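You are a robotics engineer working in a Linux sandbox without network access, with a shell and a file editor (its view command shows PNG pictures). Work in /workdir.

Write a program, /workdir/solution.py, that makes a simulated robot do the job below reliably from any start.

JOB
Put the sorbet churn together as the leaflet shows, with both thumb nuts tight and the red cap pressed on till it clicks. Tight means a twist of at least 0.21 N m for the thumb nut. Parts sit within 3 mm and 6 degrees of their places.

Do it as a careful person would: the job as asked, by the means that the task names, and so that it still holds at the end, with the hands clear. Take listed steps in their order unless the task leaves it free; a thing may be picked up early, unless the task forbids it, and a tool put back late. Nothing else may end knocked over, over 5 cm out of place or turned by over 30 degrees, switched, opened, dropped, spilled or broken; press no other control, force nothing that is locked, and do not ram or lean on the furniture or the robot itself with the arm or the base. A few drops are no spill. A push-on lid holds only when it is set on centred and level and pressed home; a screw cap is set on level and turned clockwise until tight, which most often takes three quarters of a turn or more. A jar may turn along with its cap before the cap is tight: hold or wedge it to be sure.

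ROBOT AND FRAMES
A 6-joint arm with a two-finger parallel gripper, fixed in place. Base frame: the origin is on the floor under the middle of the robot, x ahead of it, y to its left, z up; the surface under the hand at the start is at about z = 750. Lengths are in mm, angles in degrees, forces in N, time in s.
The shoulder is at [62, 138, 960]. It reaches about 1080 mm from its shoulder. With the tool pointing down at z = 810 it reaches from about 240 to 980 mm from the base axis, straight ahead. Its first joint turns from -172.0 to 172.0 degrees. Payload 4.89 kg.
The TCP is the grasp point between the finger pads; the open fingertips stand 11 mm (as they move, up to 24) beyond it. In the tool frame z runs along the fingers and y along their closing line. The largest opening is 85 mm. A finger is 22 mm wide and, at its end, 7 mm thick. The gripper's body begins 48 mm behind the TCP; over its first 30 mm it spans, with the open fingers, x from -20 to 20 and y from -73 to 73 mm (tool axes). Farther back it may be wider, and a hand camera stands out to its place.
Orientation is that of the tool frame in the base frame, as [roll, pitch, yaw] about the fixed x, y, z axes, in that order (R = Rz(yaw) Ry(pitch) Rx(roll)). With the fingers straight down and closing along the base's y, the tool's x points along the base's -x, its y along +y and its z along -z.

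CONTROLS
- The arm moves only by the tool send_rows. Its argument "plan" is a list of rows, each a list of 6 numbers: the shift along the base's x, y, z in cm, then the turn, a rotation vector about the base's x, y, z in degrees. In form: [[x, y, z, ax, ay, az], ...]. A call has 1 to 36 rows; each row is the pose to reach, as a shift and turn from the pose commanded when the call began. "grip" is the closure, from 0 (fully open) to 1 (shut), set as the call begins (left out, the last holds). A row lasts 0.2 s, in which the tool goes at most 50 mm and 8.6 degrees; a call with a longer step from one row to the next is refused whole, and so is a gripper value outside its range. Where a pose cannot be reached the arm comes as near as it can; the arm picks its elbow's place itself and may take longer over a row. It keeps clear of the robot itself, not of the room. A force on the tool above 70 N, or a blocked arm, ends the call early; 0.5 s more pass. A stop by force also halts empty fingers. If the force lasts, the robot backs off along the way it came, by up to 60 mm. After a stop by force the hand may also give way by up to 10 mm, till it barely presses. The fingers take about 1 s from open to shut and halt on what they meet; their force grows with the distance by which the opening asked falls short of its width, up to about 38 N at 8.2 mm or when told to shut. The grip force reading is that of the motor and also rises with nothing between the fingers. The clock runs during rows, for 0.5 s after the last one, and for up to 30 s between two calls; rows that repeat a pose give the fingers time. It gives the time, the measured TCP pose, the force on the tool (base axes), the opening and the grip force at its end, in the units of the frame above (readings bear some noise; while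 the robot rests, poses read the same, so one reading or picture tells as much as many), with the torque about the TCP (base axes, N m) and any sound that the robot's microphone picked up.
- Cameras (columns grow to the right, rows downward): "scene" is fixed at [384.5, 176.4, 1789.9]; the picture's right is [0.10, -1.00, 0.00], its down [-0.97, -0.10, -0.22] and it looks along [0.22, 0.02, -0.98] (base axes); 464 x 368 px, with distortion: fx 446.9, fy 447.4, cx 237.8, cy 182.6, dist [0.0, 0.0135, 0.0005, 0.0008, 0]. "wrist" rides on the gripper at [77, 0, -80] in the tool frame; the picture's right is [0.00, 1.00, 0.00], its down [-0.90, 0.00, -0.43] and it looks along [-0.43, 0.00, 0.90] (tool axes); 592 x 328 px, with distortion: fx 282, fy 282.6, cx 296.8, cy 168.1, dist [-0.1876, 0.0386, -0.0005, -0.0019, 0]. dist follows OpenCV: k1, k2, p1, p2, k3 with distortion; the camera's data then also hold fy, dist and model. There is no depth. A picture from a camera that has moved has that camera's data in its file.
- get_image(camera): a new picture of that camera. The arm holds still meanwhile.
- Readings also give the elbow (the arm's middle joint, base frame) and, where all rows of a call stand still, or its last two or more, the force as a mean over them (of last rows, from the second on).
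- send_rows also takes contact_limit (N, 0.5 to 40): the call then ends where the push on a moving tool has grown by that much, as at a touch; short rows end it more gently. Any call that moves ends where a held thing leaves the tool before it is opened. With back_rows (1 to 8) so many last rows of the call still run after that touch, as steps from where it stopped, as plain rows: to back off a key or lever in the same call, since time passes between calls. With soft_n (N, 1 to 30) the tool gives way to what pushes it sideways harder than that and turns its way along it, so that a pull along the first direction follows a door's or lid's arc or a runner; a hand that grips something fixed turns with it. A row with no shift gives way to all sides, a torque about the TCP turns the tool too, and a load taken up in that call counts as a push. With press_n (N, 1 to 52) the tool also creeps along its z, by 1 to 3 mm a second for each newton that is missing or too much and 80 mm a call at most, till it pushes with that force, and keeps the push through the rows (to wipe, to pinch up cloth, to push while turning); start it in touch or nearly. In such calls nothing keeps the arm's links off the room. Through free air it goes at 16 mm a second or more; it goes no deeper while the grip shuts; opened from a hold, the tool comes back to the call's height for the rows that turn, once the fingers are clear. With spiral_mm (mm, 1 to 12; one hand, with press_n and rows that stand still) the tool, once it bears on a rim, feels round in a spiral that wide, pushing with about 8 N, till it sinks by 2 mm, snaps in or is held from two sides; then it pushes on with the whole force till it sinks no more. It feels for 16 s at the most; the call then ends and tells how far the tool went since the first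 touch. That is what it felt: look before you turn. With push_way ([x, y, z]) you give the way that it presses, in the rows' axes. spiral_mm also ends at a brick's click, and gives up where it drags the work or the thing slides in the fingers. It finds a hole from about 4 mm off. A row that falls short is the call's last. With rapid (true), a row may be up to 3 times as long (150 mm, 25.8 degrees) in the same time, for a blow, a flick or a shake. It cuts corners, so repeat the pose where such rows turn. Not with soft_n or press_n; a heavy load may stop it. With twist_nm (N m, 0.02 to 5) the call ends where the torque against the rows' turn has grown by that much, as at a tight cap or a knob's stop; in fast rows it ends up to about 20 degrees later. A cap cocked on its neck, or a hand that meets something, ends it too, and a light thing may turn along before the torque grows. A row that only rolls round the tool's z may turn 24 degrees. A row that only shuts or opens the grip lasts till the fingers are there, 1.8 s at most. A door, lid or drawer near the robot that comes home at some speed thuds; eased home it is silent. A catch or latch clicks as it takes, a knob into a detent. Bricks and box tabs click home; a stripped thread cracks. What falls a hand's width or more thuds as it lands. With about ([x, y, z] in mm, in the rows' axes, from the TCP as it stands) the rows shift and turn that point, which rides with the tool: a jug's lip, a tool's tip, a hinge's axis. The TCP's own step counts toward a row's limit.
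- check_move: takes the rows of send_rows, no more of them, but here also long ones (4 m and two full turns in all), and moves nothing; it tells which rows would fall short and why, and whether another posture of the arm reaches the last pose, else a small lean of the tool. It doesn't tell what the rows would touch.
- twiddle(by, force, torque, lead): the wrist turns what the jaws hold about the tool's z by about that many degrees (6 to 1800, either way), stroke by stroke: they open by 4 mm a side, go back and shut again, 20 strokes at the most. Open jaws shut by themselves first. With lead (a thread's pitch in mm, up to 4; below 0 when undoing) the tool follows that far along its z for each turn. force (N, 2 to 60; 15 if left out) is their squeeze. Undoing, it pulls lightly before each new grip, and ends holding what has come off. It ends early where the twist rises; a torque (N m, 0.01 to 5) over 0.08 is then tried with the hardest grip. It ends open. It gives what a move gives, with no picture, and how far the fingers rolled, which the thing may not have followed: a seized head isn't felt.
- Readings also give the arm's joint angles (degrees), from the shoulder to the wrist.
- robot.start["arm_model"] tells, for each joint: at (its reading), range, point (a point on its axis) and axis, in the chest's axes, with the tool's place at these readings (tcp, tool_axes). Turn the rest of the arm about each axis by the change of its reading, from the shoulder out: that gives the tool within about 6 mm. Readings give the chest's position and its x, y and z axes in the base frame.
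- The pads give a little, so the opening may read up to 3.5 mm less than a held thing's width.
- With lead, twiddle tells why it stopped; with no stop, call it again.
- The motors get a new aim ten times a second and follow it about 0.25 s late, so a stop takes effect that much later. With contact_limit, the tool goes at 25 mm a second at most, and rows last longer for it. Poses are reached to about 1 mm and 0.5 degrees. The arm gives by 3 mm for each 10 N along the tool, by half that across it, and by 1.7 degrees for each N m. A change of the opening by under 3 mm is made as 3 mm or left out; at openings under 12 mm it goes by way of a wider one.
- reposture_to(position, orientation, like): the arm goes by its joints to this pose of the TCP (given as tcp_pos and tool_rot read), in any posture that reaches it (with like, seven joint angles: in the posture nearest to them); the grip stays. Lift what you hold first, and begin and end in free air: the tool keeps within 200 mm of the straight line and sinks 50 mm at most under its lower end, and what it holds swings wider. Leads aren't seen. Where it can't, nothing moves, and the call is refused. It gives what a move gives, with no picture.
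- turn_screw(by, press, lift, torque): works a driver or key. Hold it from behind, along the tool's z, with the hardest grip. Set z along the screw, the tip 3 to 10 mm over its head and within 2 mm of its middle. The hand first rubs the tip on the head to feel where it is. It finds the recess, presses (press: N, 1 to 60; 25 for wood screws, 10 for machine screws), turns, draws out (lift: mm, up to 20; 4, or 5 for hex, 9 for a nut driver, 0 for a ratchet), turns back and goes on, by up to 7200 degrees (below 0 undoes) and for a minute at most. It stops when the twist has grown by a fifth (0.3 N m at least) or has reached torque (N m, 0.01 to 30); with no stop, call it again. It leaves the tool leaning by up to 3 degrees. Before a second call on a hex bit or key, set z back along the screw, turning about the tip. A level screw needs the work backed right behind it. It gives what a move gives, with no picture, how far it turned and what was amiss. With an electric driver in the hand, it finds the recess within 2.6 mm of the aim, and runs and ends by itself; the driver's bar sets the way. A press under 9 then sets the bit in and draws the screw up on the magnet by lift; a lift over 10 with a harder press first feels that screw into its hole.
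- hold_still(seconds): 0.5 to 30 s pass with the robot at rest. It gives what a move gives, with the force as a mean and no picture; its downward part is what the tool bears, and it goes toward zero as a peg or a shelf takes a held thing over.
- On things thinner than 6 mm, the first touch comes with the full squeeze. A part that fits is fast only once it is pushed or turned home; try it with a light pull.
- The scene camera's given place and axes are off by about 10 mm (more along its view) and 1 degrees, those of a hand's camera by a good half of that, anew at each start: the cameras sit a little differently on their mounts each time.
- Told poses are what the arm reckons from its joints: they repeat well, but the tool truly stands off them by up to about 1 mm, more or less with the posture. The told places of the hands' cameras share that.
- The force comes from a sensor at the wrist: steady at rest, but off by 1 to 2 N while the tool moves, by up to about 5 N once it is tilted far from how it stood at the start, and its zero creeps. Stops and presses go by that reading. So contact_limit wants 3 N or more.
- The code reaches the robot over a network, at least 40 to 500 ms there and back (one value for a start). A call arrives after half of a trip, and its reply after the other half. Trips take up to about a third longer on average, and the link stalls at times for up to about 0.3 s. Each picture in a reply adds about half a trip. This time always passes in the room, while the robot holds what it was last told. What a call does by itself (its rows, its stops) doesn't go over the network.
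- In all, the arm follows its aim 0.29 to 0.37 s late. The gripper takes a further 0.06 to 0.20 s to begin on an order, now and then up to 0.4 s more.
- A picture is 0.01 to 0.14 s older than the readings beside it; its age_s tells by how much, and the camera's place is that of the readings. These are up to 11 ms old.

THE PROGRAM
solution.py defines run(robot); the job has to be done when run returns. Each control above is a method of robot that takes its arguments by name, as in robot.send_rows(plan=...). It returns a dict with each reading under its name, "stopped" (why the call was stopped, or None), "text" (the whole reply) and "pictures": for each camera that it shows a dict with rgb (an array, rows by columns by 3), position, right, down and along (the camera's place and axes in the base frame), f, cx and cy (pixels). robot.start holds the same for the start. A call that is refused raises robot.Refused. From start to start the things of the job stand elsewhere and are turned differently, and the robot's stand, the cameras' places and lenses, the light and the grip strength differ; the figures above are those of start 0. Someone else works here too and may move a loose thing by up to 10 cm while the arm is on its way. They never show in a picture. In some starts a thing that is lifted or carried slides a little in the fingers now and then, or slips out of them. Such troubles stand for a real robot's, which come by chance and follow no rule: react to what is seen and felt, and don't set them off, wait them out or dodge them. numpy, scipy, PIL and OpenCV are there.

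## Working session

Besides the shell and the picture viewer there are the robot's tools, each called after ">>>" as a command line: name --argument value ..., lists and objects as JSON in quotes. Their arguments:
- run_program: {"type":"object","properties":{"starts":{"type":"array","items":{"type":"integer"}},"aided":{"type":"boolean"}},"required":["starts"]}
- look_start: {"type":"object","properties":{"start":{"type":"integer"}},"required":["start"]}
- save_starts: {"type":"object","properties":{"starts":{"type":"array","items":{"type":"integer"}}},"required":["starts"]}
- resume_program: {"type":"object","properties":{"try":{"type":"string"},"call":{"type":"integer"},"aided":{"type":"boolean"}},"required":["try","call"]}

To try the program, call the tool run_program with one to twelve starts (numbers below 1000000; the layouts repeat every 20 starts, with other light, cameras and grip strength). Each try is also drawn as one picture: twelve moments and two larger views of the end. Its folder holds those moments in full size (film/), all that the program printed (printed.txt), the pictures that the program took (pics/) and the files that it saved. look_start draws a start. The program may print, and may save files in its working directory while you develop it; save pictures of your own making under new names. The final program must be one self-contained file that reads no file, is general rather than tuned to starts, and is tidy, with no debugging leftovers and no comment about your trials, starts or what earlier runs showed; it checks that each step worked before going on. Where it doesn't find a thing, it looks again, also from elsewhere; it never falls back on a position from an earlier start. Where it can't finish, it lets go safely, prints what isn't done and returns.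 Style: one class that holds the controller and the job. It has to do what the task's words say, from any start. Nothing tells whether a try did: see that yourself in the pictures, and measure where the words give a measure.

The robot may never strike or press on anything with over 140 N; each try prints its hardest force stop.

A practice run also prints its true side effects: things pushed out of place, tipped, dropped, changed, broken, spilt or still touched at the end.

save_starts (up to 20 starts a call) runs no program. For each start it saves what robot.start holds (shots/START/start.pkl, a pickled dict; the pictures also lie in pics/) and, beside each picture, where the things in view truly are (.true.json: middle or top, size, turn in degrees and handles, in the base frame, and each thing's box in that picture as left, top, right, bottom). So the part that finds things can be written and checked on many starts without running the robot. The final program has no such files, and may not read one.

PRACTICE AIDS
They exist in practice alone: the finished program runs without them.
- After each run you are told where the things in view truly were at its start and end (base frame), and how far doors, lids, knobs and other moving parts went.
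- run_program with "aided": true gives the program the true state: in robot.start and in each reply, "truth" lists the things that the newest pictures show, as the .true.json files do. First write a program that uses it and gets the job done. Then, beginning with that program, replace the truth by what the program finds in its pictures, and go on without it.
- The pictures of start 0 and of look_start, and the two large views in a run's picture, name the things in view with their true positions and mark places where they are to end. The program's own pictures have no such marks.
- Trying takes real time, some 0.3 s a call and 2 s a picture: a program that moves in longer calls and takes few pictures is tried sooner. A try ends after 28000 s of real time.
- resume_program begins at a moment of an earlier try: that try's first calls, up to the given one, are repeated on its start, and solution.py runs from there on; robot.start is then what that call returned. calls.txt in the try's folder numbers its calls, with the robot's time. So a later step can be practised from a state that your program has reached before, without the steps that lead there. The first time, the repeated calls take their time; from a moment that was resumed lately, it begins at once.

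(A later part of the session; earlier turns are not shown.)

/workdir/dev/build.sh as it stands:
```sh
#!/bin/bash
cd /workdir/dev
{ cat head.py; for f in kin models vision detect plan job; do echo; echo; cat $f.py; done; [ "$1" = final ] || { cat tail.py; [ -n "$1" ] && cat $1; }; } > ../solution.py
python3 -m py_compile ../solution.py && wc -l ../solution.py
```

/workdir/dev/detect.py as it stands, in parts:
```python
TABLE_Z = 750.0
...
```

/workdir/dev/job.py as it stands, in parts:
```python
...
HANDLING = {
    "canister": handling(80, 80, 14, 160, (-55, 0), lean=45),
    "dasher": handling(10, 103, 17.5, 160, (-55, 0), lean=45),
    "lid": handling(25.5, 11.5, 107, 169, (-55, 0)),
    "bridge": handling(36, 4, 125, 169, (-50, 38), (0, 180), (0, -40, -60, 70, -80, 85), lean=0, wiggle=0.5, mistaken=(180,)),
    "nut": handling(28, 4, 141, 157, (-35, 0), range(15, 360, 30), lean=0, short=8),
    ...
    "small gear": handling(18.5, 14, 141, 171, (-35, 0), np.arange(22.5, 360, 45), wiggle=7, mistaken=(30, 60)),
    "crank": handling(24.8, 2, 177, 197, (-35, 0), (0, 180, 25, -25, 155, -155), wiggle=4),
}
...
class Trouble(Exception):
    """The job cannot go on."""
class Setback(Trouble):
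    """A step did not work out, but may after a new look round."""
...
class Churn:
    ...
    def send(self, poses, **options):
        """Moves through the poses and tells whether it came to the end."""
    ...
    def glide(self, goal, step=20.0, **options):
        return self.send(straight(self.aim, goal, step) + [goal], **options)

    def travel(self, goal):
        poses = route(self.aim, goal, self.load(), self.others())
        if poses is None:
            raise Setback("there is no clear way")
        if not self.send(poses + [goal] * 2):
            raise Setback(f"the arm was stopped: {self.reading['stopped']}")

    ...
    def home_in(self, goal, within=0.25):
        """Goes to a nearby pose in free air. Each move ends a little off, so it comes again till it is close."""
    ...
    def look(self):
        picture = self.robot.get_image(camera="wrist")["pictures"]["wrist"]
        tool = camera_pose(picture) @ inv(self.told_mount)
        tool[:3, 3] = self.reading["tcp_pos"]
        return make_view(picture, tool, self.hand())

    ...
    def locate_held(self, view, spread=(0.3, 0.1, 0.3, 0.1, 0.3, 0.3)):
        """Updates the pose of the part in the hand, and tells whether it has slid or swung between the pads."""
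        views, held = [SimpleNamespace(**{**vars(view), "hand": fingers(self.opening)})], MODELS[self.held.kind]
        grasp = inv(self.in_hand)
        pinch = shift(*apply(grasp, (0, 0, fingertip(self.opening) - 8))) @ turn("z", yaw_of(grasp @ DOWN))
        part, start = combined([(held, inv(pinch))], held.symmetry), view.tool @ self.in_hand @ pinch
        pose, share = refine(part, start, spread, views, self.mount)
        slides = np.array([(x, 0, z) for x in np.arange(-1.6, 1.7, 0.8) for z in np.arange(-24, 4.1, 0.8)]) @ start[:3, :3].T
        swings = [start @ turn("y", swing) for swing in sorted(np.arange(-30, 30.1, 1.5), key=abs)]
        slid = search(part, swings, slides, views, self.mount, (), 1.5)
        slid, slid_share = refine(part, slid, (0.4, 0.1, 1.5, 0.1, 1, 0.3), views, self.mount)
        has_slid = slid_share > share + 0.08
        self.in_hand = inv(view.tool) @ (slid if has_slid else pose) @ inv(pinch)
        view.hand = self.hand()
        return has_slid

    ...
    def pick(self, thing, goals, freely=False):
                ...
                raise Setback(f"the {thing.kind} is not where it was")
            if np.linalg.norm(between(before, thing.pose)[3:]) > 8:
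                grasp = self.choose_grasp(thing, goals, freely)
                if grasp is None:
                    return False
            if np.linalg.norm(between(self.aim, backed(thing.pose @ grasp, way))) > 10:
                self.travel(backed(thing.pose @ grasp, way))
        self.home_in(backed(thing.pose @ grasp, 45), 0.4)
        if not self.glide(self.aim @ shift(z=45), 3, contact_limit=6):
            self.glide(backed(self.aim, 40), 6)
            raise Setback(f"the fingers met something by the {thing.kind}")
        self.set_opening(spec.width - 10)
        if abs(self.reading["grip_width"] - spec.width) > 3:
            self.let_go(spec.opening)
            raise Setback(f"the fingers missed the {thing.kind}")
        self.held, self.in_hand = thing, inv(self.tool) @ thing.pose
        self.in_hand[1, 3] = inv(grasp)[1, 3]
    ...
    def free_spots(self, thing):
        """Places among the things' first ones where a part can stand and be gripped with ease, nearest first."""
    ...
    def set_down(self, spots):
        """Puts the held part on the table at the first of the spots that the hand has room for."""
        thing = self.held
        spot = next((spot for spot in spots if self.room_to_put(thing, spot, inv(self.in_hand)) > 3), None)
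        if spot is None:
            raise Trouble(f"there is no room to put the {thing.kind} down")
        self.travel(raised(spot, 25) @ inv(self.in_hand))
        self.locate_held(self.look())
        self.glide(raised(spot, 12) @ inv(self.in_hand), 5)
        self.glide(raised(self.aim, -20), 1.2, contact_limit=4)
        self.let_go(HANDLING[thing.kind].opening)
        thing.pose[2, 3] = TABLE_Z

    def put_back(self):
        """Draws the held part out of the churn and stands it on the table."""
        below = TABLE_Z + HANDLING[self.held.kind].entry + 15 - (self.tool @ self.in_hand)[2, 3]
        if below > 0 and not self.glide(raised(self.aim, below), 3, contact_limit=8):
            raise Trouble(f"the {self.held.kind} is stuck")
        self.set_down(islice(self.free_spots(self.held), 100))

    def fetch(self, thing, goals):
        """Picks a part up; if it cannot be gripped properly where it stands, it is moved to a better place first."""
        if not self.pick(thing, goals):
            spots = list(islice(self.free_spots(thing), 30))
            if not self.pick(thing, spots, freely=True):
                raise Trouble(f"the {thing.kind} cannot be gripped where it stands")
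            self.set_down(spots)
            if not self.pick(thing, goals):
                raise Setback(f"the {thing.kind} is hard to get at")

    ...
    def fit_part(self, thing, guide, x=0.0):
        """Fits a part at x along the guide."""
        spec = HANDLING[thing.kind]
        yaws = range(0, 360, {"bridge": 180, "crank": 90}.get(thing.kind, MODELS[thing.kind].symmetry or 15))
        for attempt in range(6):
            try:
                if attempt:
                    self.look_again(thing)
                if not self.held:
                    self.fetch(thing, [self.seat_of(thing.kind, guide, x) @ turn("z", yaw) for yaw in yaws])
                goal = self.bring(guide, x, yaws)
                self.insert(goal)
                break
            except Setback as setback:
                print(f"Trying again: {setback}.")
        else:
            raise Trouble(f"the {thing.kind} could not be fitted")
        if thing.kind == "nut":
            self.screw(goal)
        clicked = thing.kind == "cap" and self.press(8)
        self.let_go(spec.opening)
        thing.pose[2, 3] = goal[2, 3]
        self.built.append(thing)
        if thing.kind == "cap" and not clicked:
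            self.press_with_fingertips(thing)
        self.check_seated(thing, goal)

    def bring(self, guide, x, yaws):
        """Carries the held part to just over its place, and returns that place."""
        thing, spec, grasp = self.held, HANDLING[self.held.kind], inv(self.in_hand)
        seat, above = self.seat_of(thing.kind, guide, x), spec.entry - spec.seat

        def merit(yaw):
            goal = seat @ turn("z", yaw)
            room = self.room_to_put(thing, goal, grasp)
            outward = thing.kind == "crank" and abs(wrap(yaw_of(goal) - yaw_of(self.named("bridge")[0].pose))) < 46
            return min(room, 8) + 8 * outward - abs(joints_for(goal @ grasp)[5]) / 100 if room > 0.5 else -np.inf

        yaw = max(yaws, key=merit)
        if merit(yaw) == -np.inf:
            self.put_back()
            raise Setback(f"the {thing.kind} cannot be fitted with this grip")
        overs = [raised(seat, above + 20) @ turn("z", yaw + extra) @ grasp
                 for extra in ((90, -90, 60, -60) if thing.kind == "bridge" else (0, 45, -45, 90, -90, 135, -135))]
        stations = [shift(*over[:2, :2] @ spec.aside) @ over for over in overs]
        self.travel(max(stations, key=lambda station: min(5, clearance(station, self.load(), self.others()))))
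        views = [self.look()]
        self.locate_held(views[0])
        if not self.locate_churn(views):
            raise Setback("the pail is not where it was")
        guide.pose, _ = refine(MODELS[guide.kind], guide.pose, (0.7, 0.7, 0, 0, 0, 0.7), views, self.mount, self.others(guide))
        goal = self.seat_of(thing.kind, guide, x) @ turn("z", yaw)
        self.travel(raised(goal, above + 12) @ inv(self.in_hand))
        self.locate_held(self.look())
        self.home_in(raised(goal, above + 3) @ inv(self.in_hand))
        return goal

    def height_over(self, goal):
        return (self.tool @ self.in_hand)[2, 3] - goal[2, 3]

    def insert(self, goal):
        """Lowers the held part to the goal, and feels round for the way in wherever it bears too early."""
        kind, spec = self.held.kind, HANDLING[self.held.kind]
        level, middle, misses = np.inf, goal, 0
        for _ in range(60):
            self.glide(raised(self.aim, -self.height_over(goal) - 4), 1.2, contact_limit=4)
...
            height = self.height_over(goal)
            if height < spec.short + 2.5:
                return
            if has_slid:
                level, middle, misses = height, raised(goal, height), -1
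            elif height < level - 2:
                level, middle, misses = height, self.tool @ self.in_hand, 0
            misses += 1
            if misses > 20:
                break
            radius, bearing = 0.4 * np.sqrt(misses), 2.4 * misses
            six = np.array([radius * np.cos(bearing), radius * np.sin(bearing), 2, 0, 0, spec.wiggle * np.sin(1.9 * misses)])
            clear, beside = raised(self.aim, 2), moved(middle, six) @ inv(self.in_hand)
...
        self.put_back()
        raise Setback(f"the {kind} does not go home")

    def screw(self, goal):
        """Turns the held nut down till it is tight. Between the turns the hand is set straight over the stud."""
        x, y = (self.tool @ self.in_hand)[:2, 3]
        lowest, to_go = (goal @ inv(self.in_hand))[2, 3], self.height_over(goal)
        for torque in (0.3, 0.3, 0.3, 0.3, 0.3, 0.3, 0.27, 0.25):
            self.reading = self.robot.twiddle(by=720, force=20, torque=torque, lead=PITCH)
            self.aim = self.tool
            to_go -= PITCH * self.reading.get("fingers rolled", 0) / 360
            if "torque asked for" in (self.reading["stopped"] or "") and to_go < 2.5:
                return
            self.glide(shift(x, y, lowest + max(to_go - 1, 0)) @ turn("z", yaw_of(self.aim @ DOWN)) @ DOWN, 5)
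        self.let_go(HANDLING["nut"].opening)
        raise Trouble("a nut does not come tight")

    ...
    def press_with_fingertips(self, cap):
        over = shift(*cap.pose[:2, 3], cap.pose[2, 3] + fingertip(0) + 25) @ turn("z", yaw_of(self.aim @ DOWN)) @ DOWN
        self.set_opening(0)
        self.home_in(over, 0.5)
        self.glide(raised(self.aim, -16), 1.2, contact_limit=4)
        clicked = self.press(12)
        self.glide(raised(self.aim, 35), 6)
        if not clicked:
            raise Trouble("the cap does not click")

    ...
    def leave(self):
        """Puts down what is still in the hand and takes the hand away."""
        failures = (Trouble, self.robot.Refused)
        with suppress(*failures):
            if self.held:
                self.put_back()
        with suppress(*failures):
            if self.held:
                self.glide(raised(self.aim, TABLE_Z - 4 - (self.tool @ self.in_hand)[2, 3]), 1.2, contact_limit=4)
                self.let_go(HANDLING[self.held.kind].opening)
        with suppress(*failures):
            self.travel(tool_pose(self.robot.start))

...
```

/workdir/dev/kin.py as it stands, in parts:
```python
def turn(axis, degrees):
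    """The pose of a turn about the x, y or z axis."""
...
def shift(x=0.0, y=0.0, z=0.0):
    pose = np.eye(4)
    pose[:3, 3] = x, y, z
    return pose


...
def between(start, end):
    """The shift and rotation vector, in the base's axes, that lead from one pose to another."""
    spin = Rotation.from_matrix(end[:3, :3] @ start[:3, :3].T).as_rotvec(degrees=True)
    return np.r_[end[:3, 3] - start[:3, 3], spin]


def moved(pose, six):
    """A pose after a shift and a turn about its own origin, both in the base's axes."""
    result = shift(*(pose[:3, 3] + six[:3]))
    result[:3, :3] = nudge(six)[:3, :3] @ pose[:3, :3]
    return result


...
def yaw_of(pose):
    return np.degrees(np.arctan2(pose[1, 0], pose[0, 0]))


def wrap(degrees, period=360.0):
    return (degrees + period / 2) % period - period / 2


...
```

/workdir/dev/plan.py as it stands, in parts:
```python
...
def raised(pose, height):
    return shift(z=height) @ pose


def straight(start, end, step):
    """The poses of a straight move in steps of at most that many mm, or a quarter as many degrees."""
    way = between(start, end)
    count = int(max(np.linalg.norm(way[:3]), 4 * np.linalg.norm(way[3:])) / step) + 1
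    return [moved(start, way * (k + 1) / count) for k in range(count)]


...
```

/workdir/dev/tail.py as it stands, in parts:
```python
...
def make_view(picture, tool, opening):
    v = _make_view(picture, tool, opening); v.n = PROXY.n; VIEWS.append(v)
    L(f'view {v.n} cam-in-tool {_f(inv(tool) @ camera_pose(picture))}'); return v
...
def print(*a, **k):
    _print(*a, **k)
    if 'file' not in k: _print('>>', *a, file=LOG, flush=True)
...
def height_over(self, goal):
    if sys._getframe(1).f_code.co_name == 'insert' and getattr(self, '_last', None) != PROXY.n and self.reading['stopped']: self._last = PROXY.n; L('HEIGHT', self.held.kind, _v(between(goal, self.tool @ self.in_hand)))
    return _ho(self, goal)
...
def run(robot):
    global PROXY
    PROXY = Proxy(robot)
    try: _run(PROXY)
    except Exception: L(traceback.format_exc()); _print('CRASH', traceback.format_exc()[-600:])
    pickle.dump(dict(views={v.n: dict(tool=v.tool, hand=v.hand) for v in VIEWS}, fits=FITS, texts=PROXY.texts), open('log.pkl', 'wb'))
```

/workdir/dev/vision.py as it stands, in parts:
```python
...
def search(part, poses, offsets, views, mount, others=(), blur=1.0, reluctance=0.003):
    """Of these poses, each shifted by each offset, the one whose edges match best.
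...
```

>>> run_program --starts '[21,23,24,26,27,29,31,34]'

```text
start 21: the program ran to its end; ended at 1141 s after 396 calls; force stops 0; side effects: none; picture: runs/018_start21/film.png
truly, at the start (base frame, mm): churn pail middle [673.0, 206.0, 828.0], turned -88.0 degrees; churn canister middle [597.0, 510.0, 800.0], turned -11.0 degrees; churn dasher middle [805.0, 491.0, 825.0], turned -148.0 degrees; canister lid middle [583.0, 384.0, 762.0], turned -66.0 degrees; gear bridge middle [532.0, 169.0, 773.0], turned -76.0 degrees; large gear middle [710.0, -66.0, 760.0], turned 20.0 degrees; small gear middle [531.0, -124.0, 778.0], turned -18.0 degrees; churn crank middle [622.0, -6.0, 772.0], turned -67.0 degrees; thumb nut middle [594.0, -80.0, 758.0], turned 102.0 degrees; thumb nut middle [513.0, -13.0, 758.0], turned 169.0 degrees; shaft cap middle [484.0, -84.0, 757.0], turned -177.0 degrees
truly, at the end (base frame, mm): churn pail middle [673.0, 206.0, 828.0], turned -88.0 degrees; churn canister middle [674.0, 206.0, 814.0], turned -39.0 degrees; canister lid middle [675.0, 206.0, 869.0], turned -93.0 degrees; gear bridge middle [674.0, 207.0, 898.0], turned -88.0 degrees; large gear middle [674.0, 206.0, 901.0], turned 3.0 degrees; small gear middle [676.0, 162.0, 919.0], turned 91.0 degrees; churn crank middle [676.0, 135.0, 949.0], turned -89.0 degrees; thumb nut middle [677.0, 118.0, 899.0], turned -8.0 degrees; thumb nut middle [670.0, 294.0, 899.0], turned -130.0 degrees; shaft cap middle [674.0, 206.0, 918.0], turned -145.0 degrees
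The churn is put together.

start 23: the simulator could not run this start; take another

start 24: the program ran to its end; ended at 1201 s after 409 calls; force stops 0; side effects: none; picture: runs/018_start24/film.png
truly, at the start (base frame, mm): churn pail middle [703.0, 271.0, 828.0], turned 103.0 degrees; churn canister middle [846.0, 532.0, 800.0], turned -122.0 degrees; churn dasher middle [690.0, 524.0, 825.0], turned 85.0 degrees; canister lid middle [531.0, 512.0, 762.0], turned -15.0 degrees; gear bridge middle [555.0, 314.0, 773.0], turned -82.0 degrees; large gear middle [712.0, 50.0, 760.0], turned -170.0 degrees; small gear middle [559.0, -34.0, 778.0], turned -93.0 degrees; churn crank middle [481.0, 224.0, 772.0], turned 106.0 degrees; thumb nut middle [549.0, 43.0, 758.0], turned -48.0 degrees; thumb nut middle [476.0, 417.0, 758.0], turned 37.0 degrees; shaft cap middle [481.0, 69.0, 757.0], turned -6.0 degrees
truly, at the end (base frame, mm): churn pail middle [704.0, 272.0, 828.0], turned 104.0 degrees; churn canister middle [704.0, 272.0, 814.0], turned -20.0 degrees; canister lid middle [704.0, 272.0, 869.0], turned -31.0 degrees; gear bridge middle [704.0, 272.0, 898.0], turned 104.0 degrees; large gear middle [704.0, 272.0, 901.0], turned -76.0 degrees; small gear middle [694.0, 315.0, 919.0], turned 15.0 degrees; churn crank middle [686.0, 342.0, 949.0], turned 105.0 degrees; thumb nut middle [725.0, 186.0, 899.0], turned 33.0 degrees; thumb nut middle [683.0, 357.0, 899.0], turned 63.0 degrees; shaft cap middle [703.0, 272.0, 918.0], turned 24.0 degrees
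Trying again: the canister has slipped out of the fingers.
Trying again: the small gear is not where it was.
The churn is put together.

start 26: the program ran to its end; ended at 1220 s after 411 calls; force stops 0; side effects: none; picture: runs/018_start26/film.png
truly, at the start (base frame, mm): churn pail middle [703.0, 380.0, 828.0], turned -91.0 degrees; churn canister middle [747.0, 568.0, 800.0], turned -105.0 degrees; churn dasher middle [723.0, 687.0, 825.0], turned 81.0 degrees; canister lid middle [633.0, 578.0, 762.0], turned 91.0 degrees; gear bridge middle [574.0, 294.0, 773.0], turned -96.0 degrees; large gear middle [567.0, 79.0, 760.0], turned -64.0 degrees; small gear middle [837.0, 470.0, 778.0], turned 97.0 degrees; churn crank middle [738.0, 73.0, 772.0], turned -5.0 degrees; thumb nut middle [834.0, 115.0, 758.0], turned -43.0 degrees; thumb nut middle [646.0, 106.0, 758.0], turned 121.0 degrees; shaft cap middle [817.0, 326.0, 757.0], turned 6.0 degrees
truly, at the end (base frame, mm): churn pail middle [703.0, 380.0, 828.0], turned -90.0 degrees; churn canister middle [703.0, 381.0, 814.0], turned -15.0 degrees; canister lid middle [703.0, 380.0, 869.0], turned 75.0 degrees; gear bridge middle [703.0, 381.0, 898.0], turned -90.0 degrees; large gear middle [702.0, 380.0, 901.0], turned -2.0 degrees; small gear middle [702.0, 336.0, 919.0], turned -85.0 degrees; churn crank middle [705.0, 309.0, 949.0], turned -85.0 degrees; thumb nut middle [702.0, 292.0, 899.0], turned -14.0 degrees; thumb nut middle [703.0, 468.0, 899.0], turned 166.0 degrees; shaft cap middle [703.0, 380.0, 918.0], turned 64.0 degrees
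Trying again: the canister has slipped out of the fingers.
The churn is put together.

start 27: the simulator could not run this start; take another

start 29: the program ran to its end; ended at 1097 s after 380 calls; force stops 0; side effects: none; picture: runs/018_start29/film.png
truly, at the start (base frame, mm): churn pail middle [752.0, 377.0, 828.0], turned -93.0 degrees; churn canister middle [768.0, 543.0, 800.0], turned 92.0 degrees; churn dasher middle [878.0, 552.0, 825.0], turned 64.0 degrees; canister lid middle [573.0, 645.0, 762.0], turned 57.0 degrees; gear bridge middle [577.0, 465.0, 773.0], turned -113.0 degrees; large gear middle [600.0, 231.0, 760.0], turned -78.0 degrees; small gear middle [621.0, 66.0, 778.0], turned 145.0 degrees; churn crank middle [728.0, 42.0, 772.0], turned 175.0 degrees; thumb nut middle [806.0, 129.0, 758.0], turned -100.0 degrees; thumb nut middle [742.0, 195.0, 758.0], turned -26.0 degrees; shaft cap middle [739.0, 108.0, 757.0], turned 28.0 degrees
truly, at the end (base frame, mm): churn pail middle [752.0, 377.0, 828.0], turned -93.0 degrees; churn canister middle [752.0, 378.0, 814.0], turned 59.0 degrees; canister lid middle [753.0, 378.0, 869.0], turned 24.0 degrees; gear bridge middle [751.0, 377.0, 898.0], turned -92.0 degrees; large gear middle [752.0, 378.0, 901.0], turned -2.0 degrees; small gear middle [750.0, 333.0, 919.0], turned 87.0 degrees; churn crank middle [748.0, 306.0, 949.0], turned -93.0 degrees; thumb nut middle [756.0, 465.0, 899.0], turned -73.0 degrees; thumb nut middle [747.0, 289.0, 899.0], turned -18.0 degrees; shaft cap middle [752.0, 377.0, 918.0], turned 40.0 degrees
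The churn is put together.

start 31: the program ran to its end; ended at 1216 s after 388 calls; force stops 0; side effects: none; picture: runs/018_start31/film.png
truly, at the start (base frame, mm): churn pail middle [740.0, 214.0, 828.0], turned 14.0 degrees; churn canister middle [825.0, 390.0, 800.0], turned -145.0 degrees; churn dasher middle [766.0, 523.0, 825.0], turned -143.0 degrees; canister lid middle [604.0, 405.0, 762.0], turned -52.0 degrees; gear bridge middle [582.0, 223.0, 773.0], turned -90.0 degrees; large gear middle [797.0, -35.0, 760.0], turned 140.0 degrees; small gear middle [556.0, 85.0, 778.0], turned 91.0 degrees; churn crank middle [670.0, -7.0, 772.0], turned 67.0 degrees; thumb nut middle [530.0, 145.0, 758.0], turned 17.0 degrees; thumb nut middle [593.0, -97.0, 758.0], turned -138.0 degrees; shaft cap middle [565.0, -26.0, 757.0], turned 39.0 degrees; leaflet middle [971.0, 60.0, 883.0], turned -90.0 degrees
truly, at the end (base frame, mm): churn pail middle [740.0, 214.0, 828.0], turned 13.0 degrees; churn canister middle [741.0, 214.0, 814.0], turned -148.0 degrees; canister lid middle [740.0, 215.0, 869.0], turned -69.0 degrees; gear bridge middle [739.0, 215.0, 898.0], turned -167.0 degrees; large gear middle [739.0, 215.0, 901.0], turned -168.0 degrees; small gear middle [696.0, 204.0, 919.0], turned 108.0 degrees; churn crank middle [670.0, 196.0, 949.0], turned -162.0 degrees; thumb nut middle [826.0, 234.0, 899.0], turned 2.0 degrees; thumb nut middle [654.0, 194.0, 899.0], turned -146.0 degrees; shaft cap middle [740.0, 215.0, 918.0], turned 52.0 degrees; leaflet middle [971.0, 60.0, 883.0], turned -90.0 degrees
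The churn is put together.

start 34: the program did not end by itself; ended at 817 s after 256 calls; force stops 0; side effects: churn nut1 is still touched; picture: runs/018_start34/film.png
truly, at the start (base frame, mm): churn pail middle [716.0, 288.0, 828.0], turned 1.0 degrees; churn canister middle [905.0, 478.0, 800.0], turned -101.0 degrees; churn dasher middle [599.0, 509.0, 825.0], turned 175.0 degrees; canister lid middle [762.0, 466.0, 762.0], turned 163.0 degrees; gear bridge middle [550.0, 301.0, 773.0], turned 81.0 degrees; large gear middle [767.0, 75.0, 760.0], turned -36.0 degrees; small gear middle [532.0, -26.0, 778.0], turned 45.0 degrees; churn crank middle [730.0, -26.0, 772.0], turned 121.0 degrees; thumb nut middle [600.0, 50.0, 758.0], turned 76.0 degrees; thumb nut middle [657.0, 163.0, 758.0], turned -4.0 degrees; shaft cap middle [581.0, -77.0, 757.0], turned -160.0 degrees
truly, at the end (base frame, mm): churn pail middle [716.0, 289.0, 828.0], turned 1.0 degrees; churn canister middle [715.0, 289.0, 814.0], turned 51.0 degrees; churn dasher middle [716.0, 288.0, 843.0], turned -179.0 degrees; canister lid middle [716.0, 289.0, 869.0], turned 150.0 degrees; gear bridge middle [715.0, 289.0, 898.0], turned 1.0 degrees; large gear middle [767.0, 75.0, 760.0], turned -36.0 degrees; small gear middle [532.0, -26.0, 778.0], turned 45.0 degrees; churn crank middle [730.0, -26.0, 772.0], turned 121.0 degrees; thumb nut middle [628.0, 287.0, 905.0], turned 106.0 degrees; thumb nut middle [804.0, 291.0, 899.0], turned -133.0 degrees; shaft cap middle [581.0, -77.0, 757.0], turned -160.0 degrees; leaflet middle [955.0, 145.0, 883.0], turned -95.0 degrees
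```

```bash
cd /workdir/runs; ls -d 018*; ls 018_start34 018_start23 2>&1 | head -20; tail -4 018_start34/log.txt | cut -c1-250; tail -3 018_start34/calls.txt; cat 018_start34/printed.txt | tail; free -m; nproc; ls -la --time-style=full-iso 018_start*/log.txt | cut -c30-; ls -la 018_start21/log.pkl; df -h /workdir | tail -1
```

```text
018_start21
018_start23
018_start24
018_start26
018_start27
018_start29
018_start31
018_start34
018_start23:
log.txt
pics
printed.txt
solution.py

018_start34:
calls.txt
film
film.png
log.txt
pics
printed.txt
solution.py
#253 t809.4 3r[0.1,-0.0,0.0,-0.1,-0.0,0.0]  p=628.1,286.2,938.1 r=179.6,-0.1,-163.5 F=0.4,0.0,0.9 T=0.01,0.07,0.04 w=28.1 joints allow a turn about the tool's z of: [170.0, -170.0]
#254 t811.1 3r[-0.0,0.2,0.0,-0.0,-0.0,0.0]  p=627.7,287.0,937.9 r=179.6,-0.1,-163.5 F=0.7,0.4,0.8 T=-0.06,0.11,0.04 w=28.1 joints allow a turn about the tool's z of: [170.0, -170.0]
#255 t813.1 3r[0.1,-0.0,0.1,-0.0,-0.0,0.0]  p=628.0,286.5,938.5 r=179.6,-0.1,-163.5 F=0.7,0.1,0.6 T=-0.02,0.11,0.03 w=28.1 joints allow a turn about the tool's z of: [170.0, -170.0]
== insert
254 811.1 s send_rows
255 813.1 s send_rows
256 816.7 s send_rows
               total        used        free      shared  buff/cache   available
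Mem:            3984         351        3650          13         203        3633
Swap:              0           0           0
2
84 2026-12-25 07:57:02.657389570 +0000 018_start21/log.txt
86 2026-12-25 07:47:50.281414377 +0000 018_start23/log.txt
14 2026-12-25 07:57:48.353387518 +0000 018_start24/log.txt
79 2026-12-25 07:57:45.129387663 +0000 018_start26/log.txt
20 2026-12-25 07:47:50.281414377 +0000 018_start27/log.txt
06 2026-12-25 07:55:46.989392968 +0000 018_start29/log.txt
17 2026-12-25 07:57:26.849388484 +0000 018_start31/log.txt
83 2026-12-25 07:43:37.541425727 +0000 018_start34/log.txt
-rw-r--r-- 1 agent agent 2839011 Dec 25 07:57 018_start21/log.pkl
/dev/vda        252G  2.0G   80G   3% /
```

View /workdir/runs/018_start26/film.png

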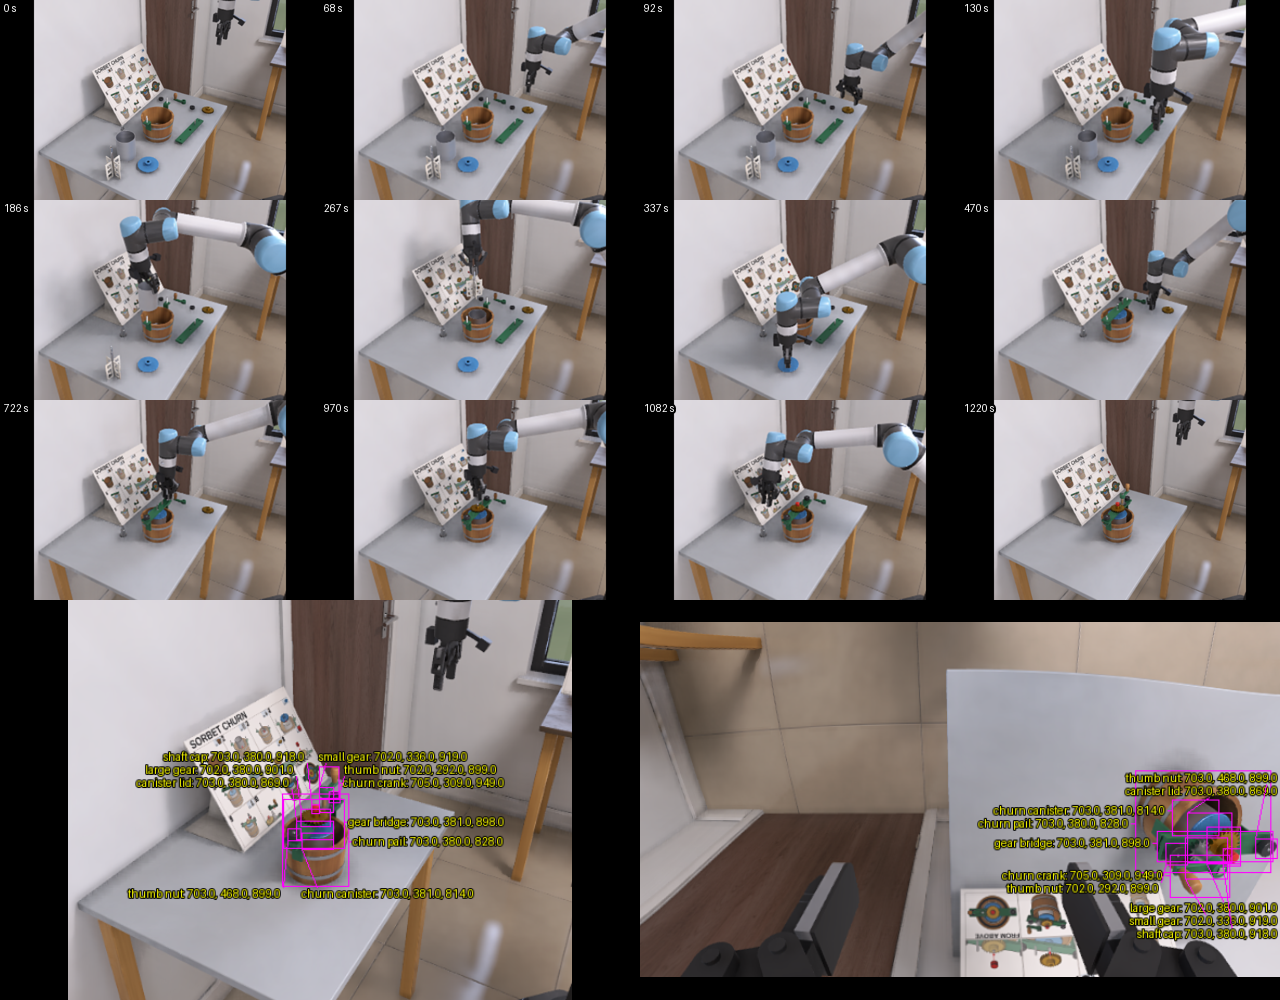

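```bash
cd /workdir/dev && ./lg 018_start31 'SLID small' 'HEIGHT small gear -0.9,-0.8,0.2' 125 | grep -E "^#" | tail -19 | cut -c1-125; cat > t10.py <<'E'
import re,glob,numpy as np,sys,collections
np.set_printoptions(suppress=True,precision=2,linewidth=200)
A=collections.defaultdict(list);B=collections.defaultdict(list)
for f in sorted(sum([glob.glob(f'../runs/{r}*/log.txt') for r in sys.argv[1:]],[])):
    L=open(f).read().split('\n'); yaw=0; kind=None; state=0; last={}
    for l in L:
        m=re.search(r' r=[^,]*,[^,]*,([-\d.]+)',l)
        if m: yaw=np.radians(float(m.group(1))); R=np.array([[np.cos(yaw),np.sin(yaw)],[-np.sin(yaw),np.cos(yaw)]])
        if l.startswith('== pick'): kind=l[8:]; state=1
        if l.startswith('fit') and ' whole ' in l and state==1:
            d=np.array(re.search(r'd=(\S+)',l).group(1).split(','),float); A[kind].append(np.r_[R@d[:2],d[5]]); state=0
        if l.startswith('HEIGHT'):
            d=np.array(l.split()[-1].split(','),float); last=np.r_[R@d[:2],d[2]]
        if l.startswith('== check_seated'): B[kind].append(last)
for k in A:
    a,b=np.array(A[k]),np.array(B[k]); print(k.ljust(11),'inhand fit',a.mean(0),a.std(0),' at seat',b.mean(0),b.std(0),len(b))
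print(np.array(B['small gear']).T,np.array(A['small gear']).T)
E
python3 t10.py 016 018
```

```text
#319 3r[-0.1,0,0.1,0,-0.1,0.1]  p=697.2,204.6,962.2 r=179.9,0.6,170.9 F=0.4,0,-0.7 T=0.01,0.05,0.00 w=18.4
#320 3r[0,0.1,0]  p=696.6,204.7,962.4 r=179.9,0.6,170.9 F=-0.4,0,-0.7 T=0.01,-0.05,0.00 w=18.4
#321 3r[0.1,0,0]  p=697.1,204.6,962.4 r=179.9,0.6,170.9 F=-0.3,-0.6,-1.0 T=0.10,-0.05,0.01 w=18.4
#322 20r[0,0,-23.3] cl4 p=696.3,204.6,956.2 r=179.9,0.5,170.9 F=-0.7,-0.6,-0.6 T=0.08,0.13,0.01 w=18.4 STOP8 changed by as mu
#324 5r[-0.3,0.3,2.0,0,0,6.6]  p=697.0,205.3,958.6 r=179.9,0.6,177.4 F=0.1,-0.6,-1.4 T=0.08,0.02,0.00 w=18.4
#325 20r[0,0,-23.8] cl4 p=696.0,204.6,956.1 r=179.9,0.5,177.4 F=-1.1,-0.7,0.2 T=-0.02,0.04,0.01 w=18.4 STOP5 changed by as mu
#327 6r[0.3,-0.6,2.1,0,0,-10.8]  p=696.5,204.8,958.4 r=179.9,0.6,166.7 F=0.2,0.1,-1.1 T=0.01,0.03,0.00 w=18.4
#328 20r[0,0,-23.7] cl4 p=695.9,204.6,955.4 r=179.9,0.6,166.7 F=-0.7,-1.1,-1.0 T=0.07,0.07,0.00 w=18.4 STOP5 changed by as mu
#330 4r[0.8,0.6,2.9,0,0.1,0.4]  p=697.4,205.2,959.2 r=179.9,0.6,167.2 F=0.2,0,-0.6 T=0.02,0.02,0.00 w=18.4
#331 20r[0,0,-23.4] cl4 p=696.7,204.6,956.8 r=179.9,0.6,167.2 F=-1.0,-0.6,-0.1 T=0.04,0.01,0.00 w=18.4 STOP5 changed by as mu
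#333 6r[-1.3,-0.1,1.5,0,0.1,10.5]  p=696.9,205.5,958.6 r=179.9,0.6,177.4 F=0.1,0.1,-1.1 T=0.01,0.03,0.00 w=18.4
#334 20r[0,0,-23.8] cl4 p=696.1,204.7,955.6 r=-179.9,0.4,177.4 F=-1.4,-1.3,-1.3 T=0.07,0.02,0.01 w=18.4 STOP5 changed by as m
#336 5r[0.9,-0.5,2.7,0.2,-0.1,-6.9]  p=697.4,204.7,959.1 r=-180.0,0.5,170.9 F=-0.3,-0.2,-0.8 T=0.04,-0.04,0.01 w=18.4
#337 20r[0,0,-23.3] cl4 p=696.2,204.5,955.7 r=-180.0,0.2,171.0 F=-2.8,0,-1.8 T=0.08,0.14,0.00 w=18.4 STOP6 changed by as much
#339 5r[-0.3,1.1,2.6,0,-0.3,-6.4]  p=696.9,206.1,958.9 r=179.5,1.0,164.5 F=0.3,-0.4,-0.9 T=0.08,0.05,0.01 w=18.4
#340 20r[0,0,-23.9] cl4 p=696.3,205.8,957.7 r=179.6,0.9,164.5 F=-0.5,-1.1,-0.2 T=-0.01,0.09,0.00 w=18.4 STOP4 changed by as m
#342 6r[-0.6,-2.1,0.6,-0.2,0.5,11.2]  p=696.2,204.0,958.4 r=180.0,0.5,175.8 F=0.1,-0.1,-0.5 T=0.03,0.01,0.00 w=18.4
#343 20r[0,0,-23.6] cl4 p=696.1,204.2,935.4 r=180.0,0.5,175.7 F=-0.2,0.6,-0.3 T=-0.03,0.04,0.00 w=18.4
#344 9r[0,0,-9.4] cl4 p=696.0,204.2,929.6 r=180.0,0.4,175.7 F=0.1,-0.2,0.7 T=0.08,0.02,0.02 w=18.4 STOP8 changed by as much a
canister    inhand fit [-0.02  0.02  0.  ] [0.13 0.2  0.  ]  at seat [ 0.15 -0.11  0.02] [0.4  0.33 0.27] 14
dasher      inhand fit [-0.01 -0.06  0.04] [0.26 0.28 0.17]  at seat [-0.   -0.03  0.31] [0.32 0.33 0.74] 14
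lid         inhand fit [0.03 0.03 0.  ] [0.24 0.08 0.  ]  at seat [-0.11 -0.11  0.04] [0.38 0.29 0.22] 14
bridge      inhand fit [ 0.09  0.   -0.05] [0.27 0.09 0.08]  at seat [-0.11 -0.04 -0.16] [0.28 0.31 0.24] 14
nut         inhand fit [ 0.01 -0.01  0.04] [0.24 0.1  0.31]  at seat [ 0.01 -0.02  5.91] [0.28 0.36 0.15] 18
large gear  inhand fit [0.1  0.01 0.03] [0.15 0.06 0.07]  at seat [-0.18 -0.01  0.09] [0.27 0.28 0.21] 8
cap         inhand fit [ 0.03 -0.02  0.  ] [0.22 0.07 0.  ]  at seat [-0.18  0.01  1.63] [0.24 0.15 0.15] 7
small gear  inhand fit [-0.12 -0.02 -0.34] [0.26 0.15 0.45]  at seat [ 0.4   0.35 -0.17] [0.45 0.29 0.27] 6
crank       inhand fit [ 0.24 -0.02 -0.12] [0.31 0.07 0.51]  at seat [ 0.09 -0.14  1.08] [0.3  0.11 0.09] 6
[[ 0.18  0.45  0.21  1.05 -0.31  0.84]
 [ 0.13  0.5  -0.07  0.33  0.32  0.87]
 [-0.2   0.1  -0.6  -0.1  -0.4   0.2 ]] [[ 0.   -0.15 -0.    0.23 -0.04 -0.45  0.08 -0.61]
 [ 0.   -0.13  0.1  -0.22 -0.22 -0.03  0.12  0.19]
 [ 0.2  -0.5  -0.   -0.1  -0.7  -0.7   0.2  -1.1 ]]
```

```bash
cd /workdir/dev && grep -h "held thing left" ../runs/01[68]*/log.txt | sed -E 's/ r=.*w=/ w=/; s/joints allow.*\] \| //' | cut -c1-150; python3 - <<'E'
s=open('job.py').read()
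def rep(a,b,cnt=1):
    global s
    assert s.count(a)>=1,a
    s=s.replace(a,b,cnt)
def between_(a,b,new):
    global s
    i=s.index(a); j=s.index(b,i); s=s[:i]+new+s[j:]
rep('''    def travel(self, goal):''','''    def meets(self, goal, force, step=1.2):
        """Shifts the tool toward the goal till something pushes back with that force, and tells whether anything did."""
        start, way = self.aim, goal[:3, 3] - self.aim[:3, 3]
        if self.glide(goal, step, contact_limit=force):
            return False
        self.aim = shift(*way * (between(start, self.tool)[:3] @ way) / (way @ way)) @ start
        return True

    def travel(self, goal):''')
rep('if not self.glide(self.aim @ shift(z=45), 3, contact_limit=6):','if self.meets(self.aim @ shift(z=45), 6, 3):')
rep('''        self.glide(raised(self.aim, -20), 1.2, contact_limit=4)''','''        self.meets(raised(self.aim, -20), 4)''')
rep('''self.glide(raised(self.aim, -16), 1.2, contact_limit=4)''','''self.meets(raised(self.aim, -16), 4)''')
rep('''self.glide(raised(self.aim, TABLE_Z - 4 - (self.tool @ self.in_hand)[2, 3]), 1.2, contact_limit=4)''','''self.meets(raised(self.aim, -self.height_over(shift(z=TABLE_Z)) - 4), 4)''')
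between_('    def put_back','    def fetch','''    def draw_out(self):
        """Lifts the held part clear of the churn."""
        below = -self.height_over(shift(z=TABLE_Z + HANDLING[self.held.kind].entry + 15))
        if below > 0 and self.meets(raised(self.aim, below), 9, 3):
            raise Trouble(f"the {self.held.kind} is stuck")

    def put_back(self):
        self.draw_out()
        self.set_down(islice(self.free_spots(self.held), 100))

''')
rep('has_slid = slid_share > share + 0.08','has_slid = slid_share > share + 0.08 and np.linalg.norm(between(pose, slid)) > 1.2')
rep('''        self.locate_held(self.look())
        self.home_in(raised(goal, above + 3) @ inv(self.in_hand))
        return goal
''','''        return goal
''')
between_('    def insert(','    def screw(','''    def insert(self, goal):
        spec = HANDLING[self.held.kind]
        for _ in range(3):
            self.locate_held(self.look())
            self.home_in(raised(goal, spec.entry - spec.seat + 3) @ inv(self.in_hand))
            if self.feel_way_in(goal):
                return
            self.draw_out()
        kind = self.held.kind
        self.put_back()
        raise Setback(f"the {kind} does not go home")

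    def feel_way_in(self, goal):
        """Lowers the held part, trying spots round about wherever it bears too early; tells whether it came to the goal."""
        spec, lowest, misses = HANDLING[self.held.kind], np.inf, 0
        while misses < 14:
            self.meets(raised(self.aim, -self.height_over(goal) - 4), 8 if misses else 4)
            has_slid = self.height_over(goal) > spec.short + 2.5 and self.locate_held(self.look())
            height = self.height_over(goal)
            if height < spec.short + 2.5 or has_slid:
                return height < spec.short + 2.5
            if height < lowest - 0.7:
                lowest, middle, misses = height, shift(*between(goal, self.tool @ self.in_hand)[:2]) @ goal, 0
            radius, bearing = 0.45 * np.sqrt(misses), 2.4 * misses
            six = np.array([radius * np.cos(bearing), radius * np.sin(bearing), height + 2.5, 0, 0, spec.wiggle * np.sin(1.9 * misses)])
            clear, beside = raised(self.aim, 2.5), moved(middle, six) @ inv(self.in_hand)
            self.send([clear] * 2 + straight(clear, beside, 20) + [beside])
            misses += 1
        return False

    def square_up(self):
        """Turns the held part of the drive on its axle till it stands square to the pail."""
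        off = wrap(yaw_of(self.tool @ self.in_hand) - yaw_of(self.built[0].pose), 90)
        if 1.5 < abs(off) < 20:
            self.glide(self.aim @ self.in_hand @ turn("z", -off) @ inv(self.in_hand), 6, twist_nm=0.15)

''')
rep('''        clicked = thing.kind == "cap" and''','''        if thing.kind in ("large gear", "small gear", "crank"):
            self.square_up()
        clicked = thing.kind == "cap" and''')
rep('24.8, 2, 177, 197','24.8, 2, 178, 197')
open('job.py','w').write(s)
t=open('tail.py').read()
t=t.replace("v.n = PROXY.n; VIEWS.append(v)","v.n = PROXY.n; VIEWS.append(SimpleNamespace(n=v.n, tool=v.tool, hand=v.hand))")
t=t.replace("== 'insert' and","== 'feel_way_in' and")
t=t.replace("    pickle.dump(","    import resource; L('RSS', resource.getrusage(resource.RUSAGE_SELF).ru_maxrss // 1024, 'cpu', round(time.process_time()))\n    pickle.dump(")
t=t.replace("'leave'","'leave', 'square_up', 'draw_out'")
open('tail.py','w').write(t)
E
./build.sh && python3 t6.py 3
```

```text
#42 t110.3 20r[-111.9,-161.5,161.0,0.5,0.1,107.4]  p=864.0,425.0,1003.8 w=70.3 stopped in row 5: the held thing left the tool; the commanded pose is n
#117 t277.6 17r[216.1,-254.1,169.1,0.1,0.4,-54.6]  p=641.7,607.3,962.8 w=15.0 stopped in row 5: the held thing left the tool; the commanded pose is no
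#152 t321.0 20r[17.2,-90.1,186.8,-0.3,0.2,-108.1]  p=510.7,332.8,982.2 w=26.5 stopped in row 6: the held thing left the tool; the commanded pose is no
#41 t107.7 20r[-83.0,-234.1,158.3,-2.3,-0.3,110.5]  p=816.8,510.7,992.8 w=70.4 stopped in row 5: the held thing left the tool; the commanded pose is n
#43 t115.6 20r[-30.6,-112.2,185.8,-3.5,-5.7,105.5]  p=717.1,540.1,1042.8 w=70.3 stopped in row 5: the held thing left the tool; the commanded pose is 
1359 ../solution.py
3 ['setdown bridge'] 4 1685
```

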